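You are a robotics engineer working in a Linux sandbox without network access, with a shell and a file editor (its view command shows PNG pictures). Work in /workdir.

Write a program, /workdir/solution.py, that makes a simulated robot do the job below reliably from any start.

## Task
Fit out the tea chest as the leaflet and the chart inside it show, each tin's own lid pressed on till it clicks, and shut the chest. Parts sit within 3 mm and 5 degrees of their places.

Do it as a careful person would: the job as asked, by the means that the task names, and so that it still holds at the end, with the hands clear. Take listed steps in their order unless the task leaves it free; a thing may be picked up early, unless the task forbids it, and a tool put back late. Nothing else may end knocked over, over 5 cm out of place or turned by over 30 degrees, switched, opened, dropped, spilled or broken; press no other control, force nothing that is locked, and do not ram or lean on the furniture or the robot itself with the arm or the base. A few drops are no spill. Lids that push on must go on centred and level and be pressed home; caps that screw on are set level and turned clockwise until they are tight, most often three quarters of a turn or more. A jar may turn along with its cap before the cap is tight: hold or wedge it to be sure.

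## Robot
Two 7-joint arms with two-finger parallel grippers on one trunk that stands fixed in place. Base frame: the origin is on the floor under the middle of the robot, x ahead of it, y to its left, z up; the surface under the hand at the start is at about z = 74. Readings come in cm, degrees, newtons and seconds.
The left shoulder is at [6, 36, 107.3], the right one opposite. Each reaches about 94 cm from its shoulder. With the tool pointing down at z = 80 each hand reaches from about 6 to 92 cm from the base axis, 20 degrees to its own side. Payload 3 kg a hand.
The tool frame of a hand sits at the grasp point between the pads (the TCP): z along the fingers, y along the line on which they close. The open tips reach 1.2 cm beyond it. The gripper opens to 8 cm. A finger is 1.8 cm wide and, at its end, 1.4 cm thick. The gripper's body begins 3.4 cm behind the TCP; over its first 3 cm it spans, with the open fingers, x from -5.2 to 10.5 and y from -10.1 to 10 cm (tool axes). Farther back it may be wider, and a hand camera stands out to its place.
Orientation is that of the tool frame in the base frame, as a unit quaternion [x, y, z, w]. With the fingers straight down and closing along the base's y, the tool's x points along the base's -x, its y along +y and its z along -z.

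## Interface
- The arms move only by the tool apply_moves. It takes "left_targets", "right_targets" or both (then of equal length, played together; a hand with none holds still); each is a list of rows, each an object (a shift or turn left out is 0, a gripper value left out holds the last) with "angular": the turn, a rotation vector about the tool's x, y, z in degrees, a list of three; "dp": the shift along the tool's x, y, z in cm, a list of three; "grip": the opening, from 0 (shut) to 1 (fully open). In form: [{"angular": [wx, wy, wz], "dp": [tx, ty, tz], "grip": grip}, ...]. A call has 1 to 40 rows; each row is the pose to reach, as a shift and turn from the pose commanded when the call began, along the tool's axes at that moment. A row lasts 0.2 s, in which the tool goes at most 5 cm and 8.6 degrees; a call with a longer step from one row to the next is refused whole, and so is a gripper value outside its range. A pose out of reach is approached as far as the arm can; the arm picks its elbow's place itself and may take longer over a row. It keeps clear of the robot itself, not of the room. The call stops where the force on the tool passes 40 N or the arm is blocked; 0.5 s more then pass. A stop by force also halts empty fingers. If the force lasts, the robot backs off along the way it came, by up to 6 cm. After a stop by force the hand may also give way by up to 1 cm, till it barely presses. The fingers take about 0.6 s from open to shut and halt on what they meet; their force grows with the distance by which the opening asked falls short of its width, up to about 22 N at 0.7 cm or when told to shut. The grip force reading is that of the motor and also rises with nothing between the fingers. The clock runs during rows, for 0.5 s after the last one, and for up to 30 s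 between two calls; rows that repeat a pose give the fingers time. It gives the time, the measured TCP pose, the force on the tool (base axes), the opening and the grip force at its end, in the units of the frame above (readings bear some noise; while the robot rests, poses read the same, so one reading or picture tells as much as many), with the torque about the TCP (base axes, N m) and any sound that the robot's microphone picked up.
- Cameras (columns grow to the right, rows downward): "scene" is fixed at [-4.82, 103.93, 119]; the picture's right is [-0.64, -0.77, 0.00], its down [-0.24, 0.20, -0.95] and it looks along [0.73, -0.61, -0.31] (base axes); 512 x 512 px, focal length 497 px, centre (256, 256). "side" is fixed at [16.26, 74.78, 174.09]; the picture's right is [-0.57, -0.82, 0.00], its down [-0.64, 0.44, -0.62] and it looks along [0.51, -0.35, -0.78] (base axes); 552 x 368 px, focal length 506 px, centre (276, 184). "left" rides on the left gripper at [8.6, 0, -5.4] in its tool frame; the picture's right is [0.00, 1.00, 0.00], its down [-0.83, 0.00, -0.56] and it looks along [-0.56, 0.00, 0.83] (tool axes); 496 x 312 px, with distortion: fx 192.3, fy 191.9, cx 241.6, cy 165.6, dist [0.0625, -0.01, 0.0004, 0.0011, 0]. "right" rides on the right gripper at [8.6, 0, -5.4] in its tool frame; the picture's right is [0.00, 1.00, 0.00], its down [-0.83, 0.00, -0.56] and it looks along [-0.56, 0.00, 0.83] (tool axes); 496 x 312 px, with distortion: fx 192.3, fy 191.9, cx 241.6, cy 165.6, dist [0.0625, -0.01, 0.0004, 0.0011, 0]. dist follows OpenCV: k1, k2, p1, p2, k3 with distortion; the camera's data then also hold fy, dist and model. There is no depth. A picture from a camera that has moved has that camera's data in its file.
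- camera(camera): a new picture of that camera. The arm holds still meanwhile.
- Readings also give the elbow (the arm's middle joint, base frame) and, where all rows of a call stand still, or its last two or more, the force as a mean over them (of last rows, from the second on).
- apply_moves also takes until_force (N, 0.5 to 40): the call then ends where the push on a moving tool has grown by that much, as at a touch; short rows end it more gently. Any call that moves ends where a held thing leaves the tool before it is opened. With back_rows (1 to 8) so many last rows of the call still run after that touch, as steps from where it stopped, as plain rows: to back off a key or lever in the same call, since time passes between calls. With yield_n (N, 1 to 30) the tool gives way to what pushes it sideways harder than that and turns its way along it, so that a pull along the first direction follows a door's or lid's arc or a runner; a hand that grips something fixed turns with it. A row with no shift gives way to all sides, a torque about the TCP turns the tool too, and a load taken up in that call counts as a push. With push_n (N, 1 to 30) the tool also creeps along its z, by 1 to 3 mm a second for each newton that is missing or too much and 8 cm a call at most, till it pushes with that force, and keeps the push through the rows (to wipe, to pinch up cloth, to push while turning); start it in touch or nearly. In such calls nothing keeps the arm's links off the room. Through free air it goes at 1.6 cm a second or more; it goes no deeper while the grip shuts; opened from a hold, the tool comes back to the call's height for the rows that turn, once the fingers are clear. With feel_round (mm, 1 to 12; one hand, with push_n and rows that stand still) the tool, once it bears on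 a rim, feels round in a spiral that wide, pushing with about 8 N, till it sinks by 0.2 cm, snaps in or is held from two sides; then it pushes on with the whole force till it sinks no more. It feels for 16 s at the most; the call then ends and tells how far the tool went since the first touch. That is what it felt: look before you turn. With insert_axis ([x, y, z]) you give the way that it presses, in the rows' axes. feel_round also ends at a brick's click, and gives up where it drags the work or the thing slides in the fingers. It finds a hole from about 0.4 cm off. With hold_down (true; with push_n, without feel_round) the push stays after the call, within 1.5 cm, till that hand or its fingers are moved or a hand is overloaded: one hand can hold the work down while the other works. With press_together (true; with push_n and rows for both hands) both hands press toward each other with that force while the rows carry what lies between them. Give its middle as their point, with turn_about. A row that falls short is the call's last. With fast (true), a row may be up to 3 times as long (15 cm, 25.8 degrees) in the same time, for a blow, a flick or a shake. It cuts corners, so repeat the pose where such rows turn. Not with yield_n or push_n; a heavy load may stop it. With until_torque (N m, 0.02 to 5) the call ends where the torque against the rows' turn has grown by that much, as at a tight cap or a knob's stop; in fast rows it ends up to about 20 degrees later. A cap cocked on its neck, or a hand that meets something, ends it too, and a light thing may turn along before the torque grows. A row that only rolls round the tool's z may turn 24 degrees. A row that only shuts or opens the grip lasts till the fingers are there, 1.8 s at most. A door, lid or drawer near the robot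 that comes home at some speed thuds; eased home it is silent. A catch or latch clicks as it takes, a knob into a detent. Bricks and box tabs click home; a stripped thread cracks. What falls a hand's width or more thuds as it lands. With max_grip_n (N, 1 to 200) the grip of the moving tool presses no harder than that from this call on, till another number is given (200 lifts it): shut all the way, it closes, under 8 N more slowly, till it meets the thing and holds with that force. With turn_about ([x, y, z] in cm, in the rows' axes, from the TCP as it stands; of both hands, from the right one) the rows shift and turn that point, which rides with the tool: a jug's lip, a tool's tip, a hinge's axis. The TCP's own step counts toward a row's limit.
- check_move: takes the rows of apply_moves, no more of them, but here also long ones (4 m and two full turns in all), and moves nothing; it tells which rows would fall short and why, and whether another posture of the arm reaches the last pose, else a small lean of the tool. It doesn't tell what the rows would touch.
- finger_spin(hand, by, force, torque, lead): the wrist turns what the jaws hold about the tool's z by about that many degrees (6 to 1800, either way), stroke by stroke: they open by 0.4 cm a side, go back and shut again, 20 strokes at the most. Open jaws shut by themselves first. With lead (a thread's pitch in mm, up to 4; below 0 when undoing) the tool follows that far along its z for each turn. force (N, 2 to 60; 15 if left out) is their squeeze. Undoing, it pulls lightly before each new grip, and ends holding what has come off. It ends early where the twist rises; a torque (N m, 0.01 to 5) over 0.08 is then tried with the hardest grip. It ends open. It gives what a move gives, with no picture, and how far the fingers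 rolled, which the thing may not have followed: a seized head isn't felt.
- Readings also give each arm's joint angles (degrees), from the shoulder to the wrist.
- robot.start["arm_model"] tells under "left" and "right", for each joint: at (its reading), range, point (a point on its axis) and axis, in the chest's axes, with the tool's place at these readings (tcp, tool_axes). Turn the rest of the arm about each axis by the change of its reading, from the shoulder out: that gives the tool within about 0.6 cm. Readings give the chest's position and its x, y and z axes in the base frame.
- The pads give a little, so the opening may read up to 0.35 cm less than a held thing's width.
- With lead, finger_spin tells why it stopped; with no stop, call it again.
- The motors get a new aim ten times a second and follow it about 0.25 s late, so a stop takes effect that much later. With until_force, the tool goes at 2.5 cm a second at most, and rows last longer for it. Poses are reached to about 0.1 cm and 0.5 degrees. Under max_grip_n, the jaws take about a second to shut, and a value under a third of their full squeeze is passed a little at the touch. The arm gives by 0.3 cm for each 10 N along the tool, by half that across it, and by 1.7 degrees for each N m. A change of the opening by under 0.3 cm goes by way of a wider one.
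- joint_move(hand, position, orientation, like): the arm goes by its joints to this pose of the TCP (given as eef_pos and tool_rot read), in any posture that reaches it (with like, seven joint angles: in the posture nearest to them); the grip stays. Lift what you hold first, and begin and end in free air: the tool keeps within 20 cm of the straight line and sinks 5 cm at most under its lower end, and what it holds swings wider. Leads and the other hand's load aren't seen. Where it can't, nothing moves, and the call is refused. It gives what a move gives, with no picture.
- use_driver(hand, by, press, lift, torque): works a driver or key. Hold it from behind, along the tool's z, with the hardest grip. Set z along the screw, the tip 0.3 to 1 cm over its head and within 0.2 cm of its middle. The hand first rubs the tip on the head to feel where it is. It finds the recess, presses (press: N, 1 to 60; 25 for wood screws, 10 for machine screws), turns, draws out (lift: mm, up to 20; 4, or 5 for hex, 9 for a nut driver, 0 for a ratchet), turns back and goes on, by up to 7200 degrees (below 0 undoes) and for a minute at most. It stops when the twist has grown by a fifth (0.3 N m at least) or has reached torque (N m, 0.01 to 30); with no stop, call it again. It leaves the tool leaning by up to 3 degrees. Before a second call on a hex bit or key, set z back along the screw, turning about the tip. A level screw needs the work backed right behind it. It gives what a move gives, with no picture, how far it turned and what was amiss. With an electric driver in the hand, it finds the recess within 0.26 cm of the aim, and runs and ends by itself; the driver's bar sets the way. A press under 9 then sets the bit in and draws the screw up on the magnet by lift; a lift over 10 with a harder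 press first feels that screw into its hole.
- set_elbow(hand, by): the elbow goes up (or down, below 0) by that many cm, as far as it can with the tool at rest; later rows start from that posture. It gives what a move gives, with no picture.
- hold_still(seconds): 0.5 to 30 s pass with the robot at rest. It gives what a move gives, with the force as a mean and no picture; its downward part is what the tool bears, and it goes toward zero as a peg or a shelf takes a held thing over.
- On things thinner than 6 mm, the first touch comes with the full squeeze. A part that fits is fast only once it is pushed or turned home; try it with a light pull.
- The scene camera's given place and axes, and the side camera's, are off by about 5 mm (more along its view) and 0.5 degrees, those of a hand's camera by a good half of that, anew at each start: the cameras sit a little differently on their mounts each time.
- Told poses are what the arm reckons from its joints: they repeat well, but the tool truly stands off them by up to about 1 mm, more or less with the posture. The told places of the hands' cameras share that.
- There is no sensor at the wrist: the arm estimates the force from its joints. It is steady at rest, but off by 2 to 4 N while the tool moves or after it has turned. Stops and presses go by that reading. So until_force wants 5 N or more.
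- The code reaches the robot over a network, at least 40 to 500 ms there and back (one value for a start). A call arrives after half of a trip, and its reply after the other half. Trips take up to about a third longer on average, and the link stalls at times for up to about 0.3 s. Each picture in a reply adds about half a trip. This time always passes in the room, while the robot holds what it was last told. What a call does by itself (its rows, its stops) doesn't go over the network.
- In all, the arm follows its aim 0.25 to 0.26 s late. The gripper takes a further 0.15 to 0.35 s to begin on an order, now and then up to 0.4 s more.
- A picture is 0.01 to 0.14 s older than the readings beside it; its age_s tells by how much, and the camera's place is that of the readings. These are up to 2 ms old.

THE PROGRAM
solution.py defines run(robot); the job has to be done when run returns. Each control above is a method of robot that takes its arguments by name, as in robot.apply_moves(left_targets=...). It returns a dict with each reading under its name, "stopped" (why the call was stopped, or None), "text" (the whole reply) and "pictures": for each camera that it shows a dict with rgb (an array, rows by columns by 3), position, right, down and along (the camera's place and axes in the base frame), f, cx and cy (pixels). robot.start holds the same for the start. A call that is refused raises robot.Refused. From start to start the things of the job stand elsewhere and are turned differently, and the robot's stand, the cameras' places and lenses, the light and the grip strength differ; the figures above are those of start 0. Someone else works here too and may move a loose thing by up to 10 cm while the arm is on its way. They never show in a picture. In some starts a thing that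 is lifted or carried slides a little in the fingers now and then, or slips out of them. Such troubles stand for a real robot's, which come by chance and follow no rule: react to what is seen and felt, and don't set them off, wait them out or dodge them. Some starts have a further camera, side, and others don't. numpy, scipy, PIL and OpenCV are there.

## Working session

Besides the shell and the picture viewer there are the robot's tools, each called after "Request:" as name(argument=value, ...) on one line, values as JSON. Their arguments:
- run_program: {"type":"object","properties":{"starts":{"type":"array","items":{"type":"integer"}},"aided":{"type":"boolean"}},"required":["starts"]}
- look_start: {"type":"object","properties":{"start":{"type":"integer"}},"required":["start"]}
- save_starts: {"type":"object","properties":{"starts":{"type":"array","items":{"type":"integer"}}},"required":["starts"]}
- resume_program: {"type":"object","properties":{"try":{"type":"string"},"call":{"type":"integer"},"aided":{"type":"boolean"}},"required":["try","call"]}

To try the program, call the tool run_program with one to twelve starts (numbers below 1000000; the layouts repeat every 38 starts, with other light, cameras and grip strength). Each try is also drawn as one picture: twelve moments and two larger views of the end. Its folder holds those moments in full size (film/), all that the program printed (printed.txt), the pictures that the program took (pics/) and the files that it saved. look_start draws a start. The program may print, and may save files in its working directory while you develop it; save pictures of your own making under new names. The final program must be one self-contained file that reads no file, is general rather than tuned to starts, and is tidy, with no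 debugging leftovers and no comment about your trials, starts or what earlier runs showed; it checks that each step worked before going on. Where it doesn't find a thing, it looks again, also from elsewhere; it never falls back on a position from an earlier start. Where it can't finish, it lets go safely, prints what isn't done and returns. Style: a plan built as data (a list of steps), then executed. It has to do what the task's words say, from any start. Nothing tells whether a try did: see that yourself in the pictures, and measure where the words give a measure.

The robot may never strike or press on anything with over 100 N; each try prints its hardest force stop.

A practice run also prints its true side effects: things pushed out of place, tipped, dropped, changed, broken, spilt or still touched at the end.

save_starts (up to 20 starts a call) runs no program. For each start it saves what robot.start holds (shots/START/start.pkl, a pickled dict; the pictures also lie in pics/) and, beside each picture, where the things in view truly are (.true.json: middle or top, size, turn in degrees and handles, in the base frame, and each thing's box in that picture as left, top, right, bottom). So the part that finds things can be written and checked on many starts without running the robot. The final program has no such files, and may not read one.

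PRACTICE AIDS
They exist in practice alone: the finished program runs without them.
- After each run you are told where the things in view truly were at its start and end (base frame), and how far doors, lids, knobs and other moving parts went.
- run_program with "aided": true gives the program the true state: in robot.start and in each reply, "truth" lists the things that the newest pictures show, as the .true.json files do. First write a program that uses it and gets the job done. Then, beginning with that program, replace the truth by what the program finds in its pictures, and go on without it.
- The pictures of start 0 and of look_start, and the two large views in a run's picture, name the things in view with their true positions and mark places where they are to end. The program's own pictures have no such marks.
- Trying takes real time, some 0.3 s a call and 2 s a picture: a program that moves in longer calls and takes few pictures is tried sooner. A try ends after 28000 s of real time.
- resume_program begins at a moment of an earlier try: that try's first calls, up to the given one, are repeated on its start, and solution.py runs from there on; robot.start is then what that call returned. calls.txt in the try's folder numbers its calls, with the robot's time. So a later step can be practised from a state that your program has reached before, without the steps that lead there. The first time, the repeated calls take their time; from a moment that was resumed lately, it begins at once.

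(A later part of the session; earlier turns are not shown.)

```bash
cd /workdir && cat src/p6_job.py | tail -n +401; cat src/p9_plan.py
```

```text
        plate = thing.shape

        def outline(eye):
            return plate.outline(eye, RAIL_HEIGHT)

        self.fetch(thing)
        views = [self.look_from([thing.pose * tool((-4, y, z), -40, 10) for y, z in ((4, 12), (1, 12), (4, 18))])]
        thing.pose = best_fit(views, outline, around(thing.pose, 0.5), (0.2, 0.6, 0, 0, 0, 1), (6, 4, 2, 1.5)).pose
        views.append(self.look_from([(thing.pose * plate_grip(plate)).moved(Z * HOVER)], 2.8))
        found = fit(views, outline, thing.pose, (0.2, 0.3, 0, 0, 0, 1), (4, 2, 1.5))
        if found.support < 0.5:
            thing.lose()
            raise Setback(f"the {thing.name} is not where it was")
        thing.pose = found.pose
        self.go((thing.pose * plate_grip(plate)).moved(Z * 2.4), step=1.2)
        self.pick(thing, thing.pose * plate_grip(plate))

    def watch_divider(self):
        """Both cameras find the chest and the divider. Gives the angle by which that has swung."""
        views = [self.left.look(), self.right.look()]
        self.check_chest(views[0])
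        fit([self.unobscured(views[1])], self.outline, self.chest, (0,) * 6, (10, 6, 4, 2, 1.5), calibrate=True)
        return self.check_load(views)

    def start_divider(self, place, feel):
        """The near corner goes into its groove and up to the groove's end; then the far one is lowered.
        Each feels so far to either side for its groove. Tells whether both are in."""
        hand, length = self.left, self.load.shape.length
        corner = Pose(Y * length / 2)

        def slanted(ahead, height, rise, near=0.0, far=0.0):
            slant = turn(Z, np.degrees((far - near) / length)) @ turn(X, -np.degrees(rise / length))
            return self.bring(place * corner * Pose((near, ahead, ENTRY + height), slant) * corner.inverse())

        self.watch_divider()
        self.go(slanted(-0.15, 0.3, 1.1), step=0.7)
        hand.settle(slanted(-0.15, 0.3, 1.1))
        way = [(-0.15, -0.2, 1.1), (-0.15, -0.3, 1.1, feel), (-0.15, -0.4, 1.1, -feel), (-0.15, -0.5, 1.1),
               (0.2, -0.55, 1.1), (0.2, -0.6, 1.1), (0.2, -0.65, 0.45), (0.2, -0.65, 0.3, 0, feel),
               (0.2, -0.65, 0.15, 0, -feel), (0.2, -0.7, 0), (0.1, -1.1, 0)]
        self.attempt(*itertools.starmap(slanted, way), step=0.15, until_force=14)
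        swung = self.watch_divider()
        return abs(np.radians(swung)) * length < 0.7 and self.height_over(place) < ENTRY - 0.6

    def press_home(self, thing):
        """Where a lost divider has stayed in both its grooves, the fingertips press it down, its higher end first."""
        hand, plate, place = self.left, thing.shape, self.chest * GROOVES[thing.name]
        guesses = [place.nudged((0, 0, height, slant, 0, 0))
                   for height in np.arange(0, ENTRY + 0.5, 0.6) for slant in range(-9, 10, 3)]
        found = best_fit(self.look_over(place.p), plate.outline, guesses, (0.05, 0.1, 0.4, 2, 1, 0.3), (5, 3, 2))
        heights = {side: found.pose(side * Y * plate.length / 2)[2] - place.p[2] for side in (-1, 1)}
        _say("   note grooves", heights, found.support, found.count)
        if found.support < 0.5 or max(heights.values()) > LINER - FLOOR - 0.2:
            return
        side, pressed = max(heights, key=heights.get), []
        for force in range(10, 25, 2):
            poses = [place * tool((0, side * plate.length / 3, plate.height + 1.4), -90, lean) for lean in (15, 22, 30)]
            home = max(poses, key=lambda pose: min(self.room([pose, pose.moved(Z * 5)], 0, [CHEST_BOX]), 0.6))
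            self.travel(home.moved(Z * (ENTRY + 0.8)), 0)
            self.attempt(home.moved(Z * -0.6), step=0.3, until_force=force)
            pressed.append(hand.pose.p[2] - home.p[2] < 0.3)
            _say("   note pressed", side, hand.pose.p[2] - home.p[2])
            self.go(home.moved(Z * (ENTRY + 0.8)), step=1.2)
            if pressed[-2:] == [True, True]:
                thing.pose, thing.lost_at, thing.fitted = place, None, True
                return
            side = -side
        raise Setback(f"the {thing.name} is stuck in its grooves")

    def fit_divider(self, name, watch):
        thing, place, hand = self.things[name], GROOVES[name], self.left
        if thing.lost_at and not self.load and CHEST_BOX.gap(self.chest.inverse()(thing.lost_at.p) * (1, 1, 0)) < 3:
            self.press_home(thing)
        if thing.fitted:
            return
        if not self.load:
            self.take_divider(thing)
        self.travel(self.bring(place.moved((-1, 0, ENTRY + 0.9))))
        self.right.move((self.chest * watch).moved((-4, -15, 3)), self.chest * watch,
                        opening=0 if thing.shape is LONG else 8)
        for feel in (0, 0.2, 0.3):
            if self.start_divider(place, feel):
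                break
            _say("   note missed")
            self.go(hand.pose.moved(Z * 2), step=0.7)
        else:
            raise Setback(f"the {name} missed its grooves")
        self.attempt(hand.pose.moved(Z * -(self.height_over(place) + 0.8)), step=0.25, until_force=18)
        if self.height_over(place) > 0.25:
            raise Setback(f"the {name} stuck in its grooves")
        self.let_go(2.2)
        thing.pose, thing.fitted = self.chest * place, True
        self.go(hand.pose.moved(Z * 2.5), hand.pose.moved(Z * 5 - self.chest.R[:, 0] * 2), step=1.5)
        self.park_right()

    # ---- tins, jar, infuser and lids

    def spot(self, thing, poses, opening=8):
        """Follows a turned thing by a close view, and gives that."""
        view = self.look_from(poses, opening).behind(self.bodies([thing]))
        found = max((self.stand([view], thing, guess) for guess in around(thing.pose, 0.35)),
                    key=lambda found: found.count)
        costs = {other: mismatch([view], found.pose, other) for other in self.peers(thing)}
        _say("   spot", thing.name, _r(found.pose.p - thing.pose.p), round(found.support, 2), found.count, _r(costs[thing]))
        if found.support < 0.5 or found.count < 15 or costs[thing] > min(costs.values()) + 0.1:
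            raise Setback(f"the {thing.name} is not where it was")
        thing.pose = found.pose
        return view

    def find_label(self, thing):
        """Looks at a thing from several sides, till two views agree on how it is turned."""
        yaws, front = [], Pose.flat(*thing.pose.p)
        for side in (-40, 40, -70, 70, -15, 15, -100, 100):
            poses = [front * tool((0, 0, thing.shape.height + HOVER + up), side, 12) for up in (0, 3)]
            if max(map(self.fitness, poses)) < 0.7:
                continue
            view = self.spot(thing, poses)
            yaw = label_yaw(view, thing, Pose(thing.pose.p))
            _say("   label", yaw)
            if yaw is not None:
                yaw = yaws[0] + wrap(yaw - yaws[0]) if yaws else yaw
                agreeing = [other for other in yaws if abs(other - yaw) < 3.5]
                yaws.append(yaw)
                if agreeing:
                    yaws = [yaw, *agreeing]
                    break
        if not yaws:
            raise Setback(f"the label of the {thing.name} is not to be seen")
        thing.pose = Pose.flat(*thing.pose.p, np.median(yaws))

    def choose_grip(self, thing, place, way):
        """The grip, in the thing's frame, that leaves the most room at both ends, and the room for taking it.
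        It comes from one side, so that the camera sees an end of the label."""
        shape = thing.shape
        depth = -0.25 if shape is LID else min(shape.height + FLOOR - RIM - 1.55, 0.6)

        def room(poses, opening):
            return min(self.room(poses, 2 * shape.radius + opening, but=(thing, *([CHEST_BOX] if opening < 1 else []))),
                       *(self.left.spare_reach(pose) for pose in poses))

        def taking(grip):
            return room([thing.pose * grip], 1.6)

        def putting(grip):
            return room([self.chest * place.moved(shift) * grip for shift in way], 0.7)

        def merit(grip):
            rooms = [putting(grip), *([taking(grip)] if thing.label else [])]
            return min(*rooms, 0.8) + 0.02 * min(rooms) - 0.002 * abs(grip.tilt - 168)

        grip = max((tool(Z * (shape.height - depth), side * yaw, pitch)
                    for side in (-1, 1) for yaw in range(30, 56, 5) for pitch in (8, 12, 16)), key=merit)
        if not thing.label:
            headings = sorted(range(-90, 91, 10), key=lambda heading: abs(heading + 10))
            thing.pose = Pose.flat(*thing.pose.p, 0)
            yaw = max((heading - grip.heading for heading in headings),
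                      key=lambda yaw: min(taking(Pose.flat(0, 0, 0, yaw) * grip), 0.8 if shape is not LID else 0.2))
            thing.pose = Pose.flat(*thing.pose.p, yaw)
        _say("   grip", grip.heading, 180 - grip.tilt, taking(grip), putting(grip))
        return grip, taking(grip)

    def take_round(self, thing, place, way):
        self.fetch(thing)
        for moves_left in (2, 1, 0):
            if thing.label:
                self.find_label(thing)
            grip, room = self.choose_grip(thing, place, way)
            if room > 0.05 and abs((thing.pose * grip).heading) < 110 or not moves_left:
                break
            self.set_up(thing)
        self.spot(thing, [(thing.pose * grip).moved(Z * HOVER)], 2 * thing.shape.radius + 1.6)
        self.go((thing.pose * grip).moved(Z * 2.4), step=1.2)
        self.pick(thing, thing.pose * grip)

    def set_down(self, place):
        """Lowers the load to the floor of its cell and lets go."""
        hand, thing = self.left, self.load
        self.attempt(self.bring(place, Z * 0.3), step=0.5, until_force=GUARD)
        if self.height_over(place) > 0.6:
            raise Setback(f"the {thing.name} missed its cell")
        hand.settle(self.bring(place, Z * 0.25))
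        hand.move(self.bring(place, Z * -0.4), step=0.15, until_force=5)
        self.let_go(2 * thing.shape.radius + 0.7)
        thing.pose, thing.fitted = Pose.flat(*thing.pose.p, thing.pose.yaw), True
        self.go(hand.pose.moved(Z * 2.0), step=0.5)

    def reseat(self, place):
        """Lifts the load within its cell, sees how it sits in the fingers, and sets it down afresh."""
        self.go(self.left.pose.moved(Z * 0.3), self.bring(place, Z * PEEP), step=0.7)
        self.check_load([self.left.look()])
        self.set_down(place)

    def centre(self, thing, place):
        """Looks where a thing stands in its cell, and shifts it till it is in the middle."""
        for shifts_left in (2, 1, 0):
            view = self.look_from([self.bring(place, (-2, 0, 4.5))], 2 * thing.shape.radius + 0.7)
            self.check_chest(view)
            thing.pose.p[2] = self.table + place.p[2]
            found = best_fit([view], lambda eye: thing.shape.outline(eye, ENTRY), around(thing.pose, 0.35),
                             (0.3, 0.3, 0, 0, 0, 0), (4, 3, 2, 1.5))
            if found.support < 0.4:
                raise Setback(f"the {thing.name} does not stand where it was put")
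            thing.pose = found.pose
            off = (self.chest * place).inverse()(thing.pose.p)[:2]
            _say("   off", thing.name, _r(off))
            if np.linalg.norm(off) < CENTRED or not shifts_left:
                break
            grip = thing.pose * self.in_hand.inverse()
            self.go(grip.moved(Z * 2.2), step=1.2)
            self.pick(thing, grip, 0.2)
            self.reseat(place)
            raise Setback(f"the {thing.name} is not in the middle of its cell")

    def insert(self, thing, place):
        way = [(-3, 0, CARRY - FLOOR), Z * (ENTRY + 0.6), Z * 2, Z * 0]
        if not self.load:
            self.take_round(thing, place, way)
        view = self.look_from([self.bring(place, way[0])])
        self.check_chest(view)
        self.check_load([view])
        self.go(self.bring(place, way[1]), step=1.2)
        self.set_down(place)

    def fit_item(self, cell):
        thing, place = self.chart[cell], cell_place(*cell)
        if not thing.fitted:
            self.insert(thing, place)
        self.centre(thing, place)

    def press_on(self, lid, tin, place):
        """Presses a lid on its tin till it clicks. From then on the two are one thing, which the hand holds."""
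        hand, home, way = self.left, place.moved(Z * LID_SEAT), [(-2.5, 0, 6), Z * 1.6, Z * 0, Z * PEEP]
        if not self.load:
            self.take_round(lid, home, way)
        view = self.look_from([self.bring(home, way[0])])
        self.check_chest(view)
        self.check_load([view])
        tin.pose = fit([view.without(self.held()(LID.points()))], lambda eye: TIN.outline(eye, ENTRY), tin.pose,
                       (0.2, 0.2, 0, 0, 0, 0), (3, 2, 1.5)).pose
        off = self.chest.inverse()(tin.pose.p) - place.p
        seat = home.moved(off * (1 - 0.08 / max(np.linalg.norm(off), 0.08)))
        self.go(self.bring(seat, way[1]), step=1.2)
        hand.settle(self.bring(seat, way[1]))
        self.attempt(self.bring(seat, Z * -0.8), step=0.2, until_force=GUARD)
        if not hand.clicked():
            hand.play([{}], push_n=15, feel_round=4, insert_axis=(-Z @ hand.pose.R).tolist())
        if not hand.clicked():
            raise Setback(f"the {lid.name} did not click")
        del self.things[lid.name]
        tin.shape, tin.pose = SEALED_TIN, Pose((*self.held().p[:2], self.table + FLOOR), self.chest.R)
        self.load, self.in_hand = tin, hand.pose.inverse() * tin.pose

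    def fit_lid(self, tea):
        tin = self.things[f"{tea} tin"]
        place = cell_place(*next(cell for cell, thing in self.chart.items() if thing is tin))
        if tin.shape is not SEALED_TIN:
            self.press_on(self.things[f"{tea} lid"], tin, place)
            self.reseat(place)
        self.centre(tin, place)

    # ---- the cover

    def find_cover(self):
        """Sees how far the cover stands open."""
        views = self.sweep([self.chest * tool((-12, y, 17), -3 * y, 22) for y in (8, -8)])
        fits = [fit(views, cover_outline, self.chest * cover_frame(angle), (0.2, 0.2, 0, 0, 2, 0))
                for angle in range(0, 110, 3)]
        best = max(fits, key=lambda found: found.support)
        self.angle = (self.chest.inverse() * best.pose).spin()[1]
        _say("   cover", self.angle, best.support)

    def shut_chest(self):
        """Takes the cover by its knob and eases it home. The knob creeps towards the fingertips on the way."""
        hand = self.left

        def grip(angle):
            knob = cover_frame(angle)(KNOB - (0.45, 0, 0.5))
            poses = [self.chest * tool(knob, 0, pitch)
                     for pitch in np.linspace(np.interp(angle, (0, COVER_OPEN), (40, 20)), 40, 21)]
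            return max(poses, key=lambda pose: min(hand.spare_reach(pose), REACH_KEPT))

        self.check_chest(self.look_from([self.chest * tool((-3, 0, 19), 0, 10)], 4))
        self.travel(grip(self.angle).moved(Z * 3))
        self.go(grip(self.angle), step=0.5, until_force=GUARD)
        hand.grip(0)
        if abs(hand.opening - KNOB_WIDTH) < 0.5 and hand.move(*map(grip, np.arange(self.angle, 8, -2.5))):
            for angles in np.arange(8, -2, -0.25).reshape(-1, 5):
                if hand.force[2] > GUARD or not hand.move(*map(grip, angles)):
                    break
        hand.grip(4)
        self.go(hand.pose.nudged((0, 0, -5, 0, 0, 0)), step=1.5)
        self.angle = 0
        self.find_cover()
        if self.angle > 1.5:
            raise Setback("the cover is not down")
# ------------------------------------------------------------------- the plan

TRIES, SEARCHES = 6, 2
PLAN = [
    ("find the chest and the parts, and read the chart", Job.look_round, ()),
    ("have the chest within reach", Job.draw_chest, ()),
    ("draw the tray of dividers within reach", Job.draw_tray, ()),
    ("fit the long divider", Job.fit_divider, ("long divider", tool((-15, -6, 11), 15, 28))),
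    *((f"fit the {name}", Job.fit_divider, (name, tool((-7, place.p[1] - 17, 11), 65, 28)))
      for name, place in GROOVES.items() if "short" in name),
    ("push the tray back", Job.return_tray, ()),
    *((f"fill cell {column + 1} of the {('back', 'front')[row]} row", Job.fit_item, ((row, column),))
      for row, column in CHART_DISCS),
    *((f"press the {tea} lid on", Job.fit_lid, (tea,)) for tea in TEAS),
    ("shut the chest", Job.shut_chest, ()),
]


def carry_out(job, task, step, arguments):
    """Tries a step till it works, with a fresh look at the table after each setback. Tells whether it did."""
    searches = 0
    for attempt in range(TRIES):
        try:
            if attempt:
                job.recover(afresh=attempt > 1)
            step(job, *arguments)
            return True
        except Setback as trouble:
            print(f"Trying to {task}: {trouble}.")
            searches += isinstance(trouble, Missing)
            if searches == SEARCHES:
                break
    return False


def run(robot):
    job = Job(robot)
    for done, entry in enumerate(PLAN):
        if not carry_out(job, *entry):
            print("Not done:", "; ".join(task for task, _, _ in PLAN[done:]))
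            try:
                job.wind_up()
            except Setback as trouble:
                print(f"Trying to wind up: {trouble}.")
            return
    print("The tea chest is fitted out and shut.")
```

```bash
cd /workdir && cat src/p5_cell.py; cat sf.py
```

```text
# ------------------------------------------------- the table and what is on it

class Setback(Exception):
    """A step went wrong."""


class Missing(Setback):
    """A thing is nowhere on the table."""


TABLE_GUESS, TABLE_FRONT = 74.0, 53.0
SURVEY = [tool((62, y, 103), 0, -8) for y in (58, 40, 22, 4)]
LOW_SURVEY = [tool((56, y, 94), 0, 8) for y in (-2, 26, 50, 64)]
CHEST_LOOKS = [tool((-6, -4, 20), 45, 0), tool((-8, 0, 19), 0, -10), tool((-8, 0, 11), 0, 25),
               tool((-5, 5, 16), -45, 5), tool((-5, 3, 14), -90, 0)]
PARKED = tool((35, -19, 105))
CARRY = 8.6     # height over the table of the lowest point of a travelling hand and its load
GUARD = 7       # the push (N) at which a careful move ends


class Bench:
    """What is known of the table, and how the left hand gets about on it."""

    def __init__(self, robot):
        self.left, self.right = Hand(robot, "left"), Hand(robot, "right")
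        self.things = parts_list()
        self.chest = self.tray = self.tray_home = None
        self.angle, self.chart = COVER_OPEN, {}
        self.wanted = self.load = self.in_hand = self.taken_from = None

    @property
    def table(self):
        return TABLE_GUESS if self.chest is None else self.chest.p[2]

    @property
    def cover(self):
        return self.chest * cover_frame(self.angle)

    def held(self):
        return self.left.pose * self.in_hand

    def holding(self):
        return self.left.opening > 0.25

    def room(self, poses, opening, but=()):
        """The least gap between the left hand at these poses, with its load, and anything known."""
        points = self.bulk(opening)
        return gap(np.vstack([pose(points) for pose in poses]),
                   self.bodies(but) + ([] if CHEST_BOX in but else [(self.chest, CHEST_BOX)]))

    def bulk(self, opening):
        """Points all over the left hand and its load, in the tool's frame."""
        return np.vstack([hand_points(opening), *([self.in_hand(self.load.shape.points())] if self.load else [])])

    def bodies(self, but=()):
        """The cover and the things, as solids."""
        return [(self.cover, box) for box in COVER_BOXES] + [
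            (thing.pose, thing.shape) for thing in self.things.values()
            if thing.pose is not None and thing is not self.load and thing not in but]

    def ground(self):
        """What a thing may lie on, as solids."""
        return ([(self.chest, box) for box in (TABLE, *CHEST_PARTS)]
                + [(self.tray, box) for box in (TRAY_BOARD, *RAILS)])

    def travel(self, goal, opening=None):
        """Up, across by the lowest way that is clear of the cover, and down to the goal."""
        hand = self.left
        level = self.table + CARRY - min((self.bulk(8) @ pose.R[2]).min() for pose in (hand.pose, goal))

        def raised(pose, z):
            return pose.moved(Z * max(z - pose.p[2], 0))

        def in_front(pose, x, y):
            return Pose(self.chest(np.clip(self.chest.inverse()(pose.p), (-99, -y, 0), (x, y, 99))), pose.R)

        def room(poses):
            return self.room(poses, max(hand.opening, opening or 0))

        start, end = raised(hand.pose, level), raised(goal, level)
        ways = [[start, end],
                *([start, in_front(start, x, y), in_front(end, x, y), end] for y in (22, 28) for x in (-4, -9))]
        routes = [[start, *(raised(pose, level + up) for pose in way), end]
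                  for way, up in [*itertools.product(ways, (0, 0.8)), (ways[0], 14)]]
        need, rooms = min(1.5, room([start, end]) - 0.1), []
        for route in routes:
            rooms.append(room([pose for a, b in zip(route, route[1:]) for pose in between(a, b, 2.5)]))
            if rooms[-1] >= need:
                break
        if min(max(rooms), room([goal])) < 0.5: _say("   note tight", _r(rooms), _r(room([goal])))
        if max(rooms) < min(room([start]), 0) - 0.1 or room([goal]) < -0.1:
            raise Setback("something is in the left hand's way")
        route = [hand.pose, *routes[int(np.argmax(rooms))], goal]
        route = [b for a, b in zip(route, route[1:]) if len(between(a, b, 0.05)) > 1]
        self.go(*route, opening=opening, step=2.5 if self.load else 4.0)

    def go(self, *goals, **options):
        """A move of the left hand that has to get through, load and all."""
        if not self.attempt(*goals, **options):
            raise Setback(f"the left hand was {self.left.stopped}")

    def attempt(self, *goals, **options):
        """A move of the left hand that may be stopped, but has to keep its load. Tells whether it got through."""
        through = self.left.move(*goals, **options)
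        if self.load and not self.holding():
            raise Setback(f"the {self.load.name} has left the hand")
        return through

    def get_clear(self):
        """Lifts the left hand and takes it away from whatever it is near."""
        hand = self.left
        hand.move(hand.pose.moved(Z * 4), step=1)
        pose, route = hand.pose, []
        while len(route) < 8 and self.room([pose], hand.opening) < 1.5:
            ways = [Z, *(turn(Z, yaw) @ X for yaw in range(0, 360, 45))]
            pose = max((pose.moved(way) for way in ways), key=lambda pose: self.room([pose], hand.opening))
            route.append(pose)
        hand.move(*route)

    def park_right(self):
        """The right hand goes aside, from under the left arm, and then up."""
        aside = self.right.pose.moved((-4, min(2 - self.right.pose.p[1], 0), 0))
        if np.linalg.norm(self.right.pose.p - PARKED.p) > 2 and not self.right.move(aside.moved(Z * 3), PARKED):
            raise Setback(f"the right hand was {self.right.stopped}")

    def fitness(self, pose):
        """From 1.5 for a pose of the left hand that is well clear and in reach, down to 0 for one that barely is."""
        return min(self.room([pose, pose.moved(Z * 4)], 8), self.left.spare_reach(pose) + 1.5, 1.5)

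    def look_from(self, poses, opening=8):
        """A picture from the first of the poses that is clear and in reach."""
        self.travel(max(poses, key=self.fitness), None if self.load else opening)
        return self.left.look()

    def sweep(self, poses):
        views = [self.look_from([pose]) for pose in poses if self.fitness(pose) > 0.5]
        if not views:
            raise Setback("the left hand has no room to look from")
        return views

    # ---- the chest

    def search_chest(self, views):
        template = np.vstack([rectangle(*CHEST_HALF, RIM), rectangle(*LINER_HALF, LINER)])
        guesses = search(views, lambda eye: template, upright(self.table, range(-90, 90, 3)))
        loose = 0.5 if self.chest is None else 0
        return max((fit(views, self.outline, pose, (1, 1, loose, 0, 0, 3), (7, 5, 3, 2))
                    for pose in guesses), key=lambda found: found.support)

    def find_chest(self):
        self.right.move(PARKED, opening=8)
        views = []
        for poses in (SURVEY, [pose.moved((-8, -9, 5)) for pose in SURVEY]):
            for pose in poses:
                self.left.move(pose, opening=8)
                views.append(self.left.look())
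            best = self.search_chest(views)
            if best.support > 0.5:
                self.chest = fit(views, self.outline, best.pose, (1, 1, 0.3, 0, 0, 3), (4, 3), calibrate=True).pose
                return views
        raise Setback("the chest is not to be seen")

    def calibrate(self, views):
        """Fits the chest and the left camera's mount to views from all round and to a touch on the chest's floor."""
        hand, views = self.left, list(views)
        for pose in CHEST_LOOKS:
            views.append(self.look_from([self.chest * pose]))
            self.chest = fit(views, self.outline, self.chest, (1, 1, 0.3, 0, 0, 3), (8, 6, 4, 3), calibrate=True).pose
            self.check_chest(views[-1])
        self.travel(self.chest * tool((-1, 0, RIM + 3)), opening=0.5)
        self.go(self.chest * tool((-1, 0, FLOOR + 2.2)), step=0.5, until_force=GUARD)
        if hand.move(hand.pose.moved(Z * -2), step=0.15, until_force=5):
            raise Setback("the chest's floor is not to be felt")
        self.chest = self.chest.moved(Z * (hand.pose.p[2] - 1.2 - FLOOR - self.table))
        found = fit(views, self.outline, self.chest, (1, 1, 0, 0, 0, 3), (3, 2, 1.5), calibrate=True)
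        self.chest = found.pose
        if found.support < 0.65:
            raise Setback("the views of the chest don't agree")
        return views

    def read_chart(self, views):
        items = [thing for thing in self.things.values() if thing.shape in (TIN, JAR, INFUSER)]
        views = [view for view in views if abs(self.chest.inverse()(view.camera.p)[1]) < 16]
        costs = [[unlike(np.vstack([view.colours(self.cover(ring(centre, 0.7, 1, n=12)[:, :3])) for view in views]),
                         thing.side) for thing in items] for centre in CHART_DISCS.values()]
        cells, chosen = linear_sum_assignment(np.square(costs))
        return {cell: items[k] for cell, k in zip(CHART_DISCS, chosen)}

    def outline(self, eye):
        """The edges of the chest as it is now."""
        edges = [open_chest_outline(self.angle, eye)]
        for name, place in GROOVES.items():
            divider = self.things[name]
            if divider.fitted:
                edges.append(placed(divider.shape.top_edges(), place))
            elif eye[0] > OVERHEAD:
                edges.append(placed(divider.shape.groove_edges(), place))
        return np.vstack(edges)

    def check_chest(self, view):
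        """Follows the chest by one picture of the left hand."""
        found = fit([self.unobscured(view)], self.outline, self.chest, (0.5, 0.5, 0.05, 0, 0, 1.5), (5, 3, 2, 1.5))
        if found.support < 0.35:
            raise Setback("the chest is not where it was")
        self.follow_chest(Pose((*found.pose.p[:2], self.table), found.pose.R))

    def follow_chest(self, pose):
        for thing in self.things.values():
            if thing.fitted:
                thing.pose = pose * self.chest.inverse() * thing.pose
        self.chest = pose

    def unobscured(self, view, but=None):
        """The view without the load and what stands out of the chest."""
        if self.load and self.load is not but:
            view = view.without(self.held()(self.load.shape.points()))
        for thing in self.chart.values():
            if thing.fitted and thing is not but:
                view = view.without(thing.pose(thing.shape.points(RIM - FLOOR + 0.3)))
        return view

    # ---- the loose things

    def surface(self, pose):
        """The height of the table or of the trays, whichever is nearer to this pose."""
        return self.table + (TRAY_TOP if pose.p[2] > self.table + TRAY_TOP / 2 else 0)

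    def stand(self, views, thing, guess):
        """Fits a turned thing upright on the table or on a tray."""
        loose = fit(views, thing.shape.outline, guess, (0.6, 0.6, 0.4, 0, 0, 0), (5, 3, 2))
        standing = Pose((*loose.pose.p[:2], self.surface(loose.pose)), guess.R)
        return fit(views, thing.shape.outline, standing, (0.4, 0.4, 0, 0, 0, 0), (3, 2, 1.5))

    def recognise(self, views, things):
        """Shares out what the views show among these turned things. Gives the pose of each that is found."""
        model = LID if things[0].shape is LID else TIN
        guesses = search(views, lambda eye: model.template(), upright(self.table + TRAY_TOP), count=20)
        options = []
        for guess in guesses:
            near = sorted(views, key=lambda view: np.linalg.norm(view.camera.p - guess.p))[:3]
            if CHEST_BOX.gap(self.chest.inverse()(guess.p + Z)) < 0 or not any(v.sees(guess.p + Z) for v in near):
                continue
            fits = {thing.shape: thing for thing in things}
            fits = {shape: self.stand(near, thing, guess) for shape, thing in fits.items()}
            best = max(fits.values(), key=lambda found: found.support)
            if best.support > 0.42 and best.count > 25:
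                costs = [mismatch(near, fits[thing.shape].pose, thing) + 0.3 * (1 - fits[thing.shape].support)
                         for thing in things]
                options.append((best.support, best.pose.p, [fits[thing.shape].pose for thing in things], costs))
        options.sort(key=lambda option: -option[0])
        options = [option for i, option in enumerate(options)
                   if all(np.linalg.norm(option[1] - other[1]) > 4 for other in options[:i])]
        costs = np.array([option[3] for option in options]).reshape(-1, len(things))
        return {things[k]: options[i][2][k] for i, k in zip(*linear_sum_assignment(np.minimum(costs, 0.45)))
                if costs[i, k] < 0.45}

    def peers(self, thing):
        """The loose turned things that could be taken for this one, itself included."""
        return [other for other in self.things.values() if isinstance(other.shape, Round) and not other.fitted
                and (other.shape is LID) == (thing.shape is LID)]

    def take_stock(self, views):
        for lids in (False, True):
            things = [thing for thing in self.things.values() if isinstance(thing.shape, Round)
                      and not thing.fitted and (thing.shape is LID) == lids]
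            found = self.recognise(views, things) if things else {}
            for thing in things:
                if thing in found:
                    thing.pose = found[thing]
                else:
                    thing.lose()

    def find_tray(self, views):
        """Finds the tray. At first sight the dividers are in their holders; later it is sought near its last place."""
        holders = {self.things[name]: Pose((*place, TRAY_TOP)) for name, place in HOLDERS.items()}
        area = AREA if self.tray is None else self.tray.p[:2] + np.array([[-14], [14]])
        names = [thing.name for thing, holder in holders.items() if self.tray is None
                 or thing.pose is not None and np.linalg.norm(thing.pose.p - self.tray(holder.p)) < 1]
        guesses = search(views, lambda eye: tray_outline(()), upright(self.table, range(-45, 45, 3)), area)
        best = max((fit(views, lambda eye: tray_outline(names, eye), pose, (1, 1, 0, 0, 0, 3), (6, 4, 3, 2))
                    for pose in guesses), key=lambda found: found.support)
        if best.support < 0.4:
            raise Setback("the tray of the dividers is not to be seen")
        if self.tray is None:
            self.tray = self.tray_home = best.pose
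            for thing, holder in holders.items():
                thing.pose = self.tray * holder
        self.follow_tray(best.pose)

    def survey(self):
        """Looks over the whole table again and finds what has moved."""
        views = [self.unobscured(view) for view in self.sweep(SURVEY)]
        found = fit(views, self.outline, self.chest, (1, 1, 0, 0, 0, 3), (6, 4, 3, 2))
        if found.support < 0.55:
            found = max(found, self.search_chest(views), key=lambda found: found.support)
        if found.support < 0.4:
            raise Setback("the chest is not to be seen")
        self.follow_chest(found.pose)
        if not self.load:
            views += self.sweep(LOW_SURVEY)
            self.find_tray(views)
            self.take_stock(views)

    def follow_tray(self, pose):
        """Takes the tray, and all that stands on it, to be at this pose now."""
        for thing in self.things.values():
            if thing.pose is not None and np.all(np.abs(self.tray.inverse()(thing.pose.p)[:2]) < TRAY_HALF):
                thing.pose = pose * self.tray.inverse() * thing.pose
        self.tray = pose
# sf.py run scale cols item... ; item = fN (a fit) or N (a picture)
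from dev import *
import pickle
run='runs/'+sys.argv[1]; s=float(sys.argv[2]); cols=int(sys.argv[3]); F=pickle.load(open(run+'/fits.pkl','rb')); ims=[]
fs=sorted(f for f in glob.glob(run+'/pics/*.png') if not os.path.basename(f).startswith('000'))
nums=[int(l.split()[0]) for l in open(run+'/log.txt') if l.split()[2:3]==['look']]
name=dict(zip(nums,fs[-len(nums):]))
for a in sys.argv[4:]:
    if a[0]=='f':
        k,*sel=a[1:].split(':')
        for i,(n,side,op,m,E) in enumerate(F[int(k)]):
            if sel and str(i) not in sel: continue
            v=load(name[n],FakeHand(m),op); v.name=f'{a} {n}'; ims.append(draw(v,E.astype(float),s,1.5))
    else:
        v=load(name[int(a)],FakeHand()); v.name=a; ims.append(draw(v,None,s))
sheet(ims,cols)
```

```bash
cd /workdir && ls runs/038_start39/pics | grep png | tr '\n' ' '; echo; cat runs/038_start39/calls.txt | tr '\n' ';' | cut -c1-4000; echo; ls runs/038_start36/pics | grep png | tail -45| tr '\n' ' '; sed -n 495,530p runs/038_start36/calls.txt | tr '\n' ';'
```

```text
000_left.png 000_right.png 000_scene.png 000_side.png 003_left.png 006_left.png 008_left.png 010_left.png 013_left.png 015_left.png 017_left.png 020_left.png 022_left.png 029_left.png 031_left.png 033_left.png 036_left.png 050_left.png 052_left.png 054_left.png 065_left.png 067_left.png 069_left.png 072_left.png 074_left.png 076_left.png 079_left.png 081_left.png 085_left.png 087_left.png 089_left.png 091_left.png 094_left.png 096_left.png 098_left.png 101_left.png 104_left.png 106_left.png 109_left.png 111_left.png 113_left.png 115_left.png 118_left.png 120_left.png 124_left.png 126_left.png 128_left.png 130_left.png 133_left.png 135_left.png 137_left.png 139_left.png 143_left.png 145_left.png 147_left.png 149_left.png 151_left.png 154_left.png 156_left.png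 158_left.png 172_left.png 
1 2.3 s apply_moves;2 4.5 s apply_moves;3 4.6 s camera;4 6.2 s apply_moves;5 6.3 s camera;6 8.0 s apply_moves;7 8.1 s camera;8 9.7 s apply_moves;9 9.8 s camera;10 12.6 s apply_moves;11 12.7 s camera;12 14.8 s apply_moves;13 14.8 s camera;14 16.8 s apply_moves;15 16.9 s camera;16 19.2 s apply_moves;17 19.2 s camera;18 21.4 s apply_moves;19 21.4 s camera;20 25.0 s apply_moves;21 27.8 s apply_moves;22 30.0 s apply_moves;23 33.3 s apply_moves;24 33.4 s camera;25 35.6 s apply_moves;26 35.7 s camera;27 38.0 s apply_moves;28 38.1 s camera;29 39.6 s apply_moves;30 39.7 s camera;31 46.8 s apply_moves;32 50.7 s apply_moves;33 51.5 s apply_moves;34 53.5 s apply_moves;35 54.7 s apply_moves;36 59.1 s apply_moves;37 60.3 s apply_moves;38 64.1 s apply_moves;39 67.2 s apply_moves;40 67.3 s camera;41 69.8 s apply_moves;42 69.9 s camera;43 72.2 s apply_moves;44 72.3 s camera;45 73.3 s apply_moves;46 74.9 s apply_moves;47 76.3 s apply_moves;48 77.5 s apply_moves;49 79.8 s apply_moves;50 81.3 s apply_moves;51 85.8 s apply_moves;52 85.8 s camera;53 88.3 s apply_moves;54 88.3 s camera;55 90.0 s apply_moves;56 90.1 s camera;57 91.8 s apply_moves;58 91.9 s camera;59 93.4 s apply_moves;60 93.5 s camera;61 95.8 s apply_moves;62 95.8 s camera;63 97.9 s apply_moves;64 98.0 s camera;65 100.2 s apply_moves;66 100.3 s camera;67 102.9 s apply_moves;68 104.2 s apply_moves;69 104.3 s camera;70 106.0 s apply_moves;71 106.1 s camera;72 107.8 s apply_moves;73 107.8 s camera;74 109.5 s apply_moves;75 109.6 s camera;76 111.1 s apply_moves;77 111.2 s camera;78 113.5 s apply_moves;79 113.6 s camera;80 115.7 s apply_moves;81 115.7 s camera;82 117.5 s apply_moves;83 117.5 s camera;84 119.4 s apply_moves;85 120.6 s apply_moves;86 120.7 s camera;87 122.4 s apply_moves;88 122.5 s camera;89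 124.9 s apply_moves;90 125.0 s camera;91 126.8 s apply_moves;92 126.9 s camera;93 129.2 s apply_moves;94 129.3 s camera;95 131.4 s apply_moves;96 131.5 s camera;97 133.4 s apply_moves;98 133.5 s camera;99 135.7 s apply_moves;100 135.8 s camera;101 137.8 s apply_moves;102 139.8 s apply_moves;103 139.9 s camera;104 141.7 s apply_moves;105 141.8 s camera;106 143.6 s apply_moves;107 143.7 s camera;108 145.4 s apply_moves;109 145.5 s camera;110 147.7 s apply_moves;111 147.8 s camera;112 150.1 s apply_moves;113 150.2 s camera;114 152.2 s apply_moves;115 152.3 s camera;116 154.5 s apply_moves;117 154.6 s camera;118 157.2 s apply_moves;119 158.4 s apply_moves;120 158.5 s camera;121 160.2 s apply_moves;122 160.2 s camera;123 161.9 s apply_moves;124 162.0 s camera;125 163.8 s apply_moves;126 163.9 s camera;127 165.4 s apply_moves;128 165.5 s camera;129 167.6 s apply_moves;130 167.7 s camera;131 169.8 s apply_moves;132 169.8 s camera;133 171.3 s apply_moves;134 171.4 s camera;135 173.5 s apply_moves;136 175.9 s apply_moves;137 179.5 s apply_moves;138 180.3 s apply_moves;139 181.1 s apply_moves;140 183.1 s apply_moves;141 184.2 s apply_moves;142 189.4 s apply_moves;143 191.3 s apply_moves;144 196.1 s apply_moves;145 198.3 s apply_moves;146 198.4 s camera;

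448_left.png 450_left.png 456_left.png 461_left.png 469_left.png 471_left.png 477_left.png 482_left.png 489_left.png 491_left.png 498_left.png 502_left.png 509_left.png 511_left.png 517_left.png 524_left.png 531_left.png 533_left.png 539_left.png 543_left.png 550_left.png 556_left.png 564_left.png 566_left.png 579_left.png 581_left.png 584_left.png 586_left.png 588_left.png 590_left.png 592_left.png 594_left.png 596_left.png 598_left.png 600_left.png 603_left.png 605_left.png 607_left.png 609_left.png 611_left.png 613_left.png 616_left.png 618_left.png 620_left.png 627_left.png 495 804.6 s apply_moves;496 806.2 s apply_moves;497 807.2 s apply_moves;498 807.3 s camera;499 808.7 s apply_moves;500 810.3 s apply_moves;501 812.1 s apply_moves;502 813.0 s apply_moves;503 814.8 s apply_moves;504 814.9 s camera;505 817.5 s apply_moves;506 818.3 s apply_moves;507 819.1 s apply_moves;508 820.7 s apply_moves;509 822.2 s apply_moves;510 823.6 s apply_moves;511 824.8 s apply_moves;512 824.9 s camera;513 826.9 s apply_moves;514 827.0 s camera;515 828.7 s apply_moves;516 830.5 s apply_moves;517 832.0 s apply_moves;518 840.4 s apply_moves;519 842.1 s apply_moves;520 843.7 s apply_moves;521 845.3 s apply_moves;522 846.9 s apply_moves;523 849.0 s apply_moves;524 850.5 s apply_moves;525 852.8 s apply_moves;526 852.9 s camera;527 855.0 s apply_moves;528 855.2 s camera;529 857.5 s apply_moves;530 860.2 s apply_moves;
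```

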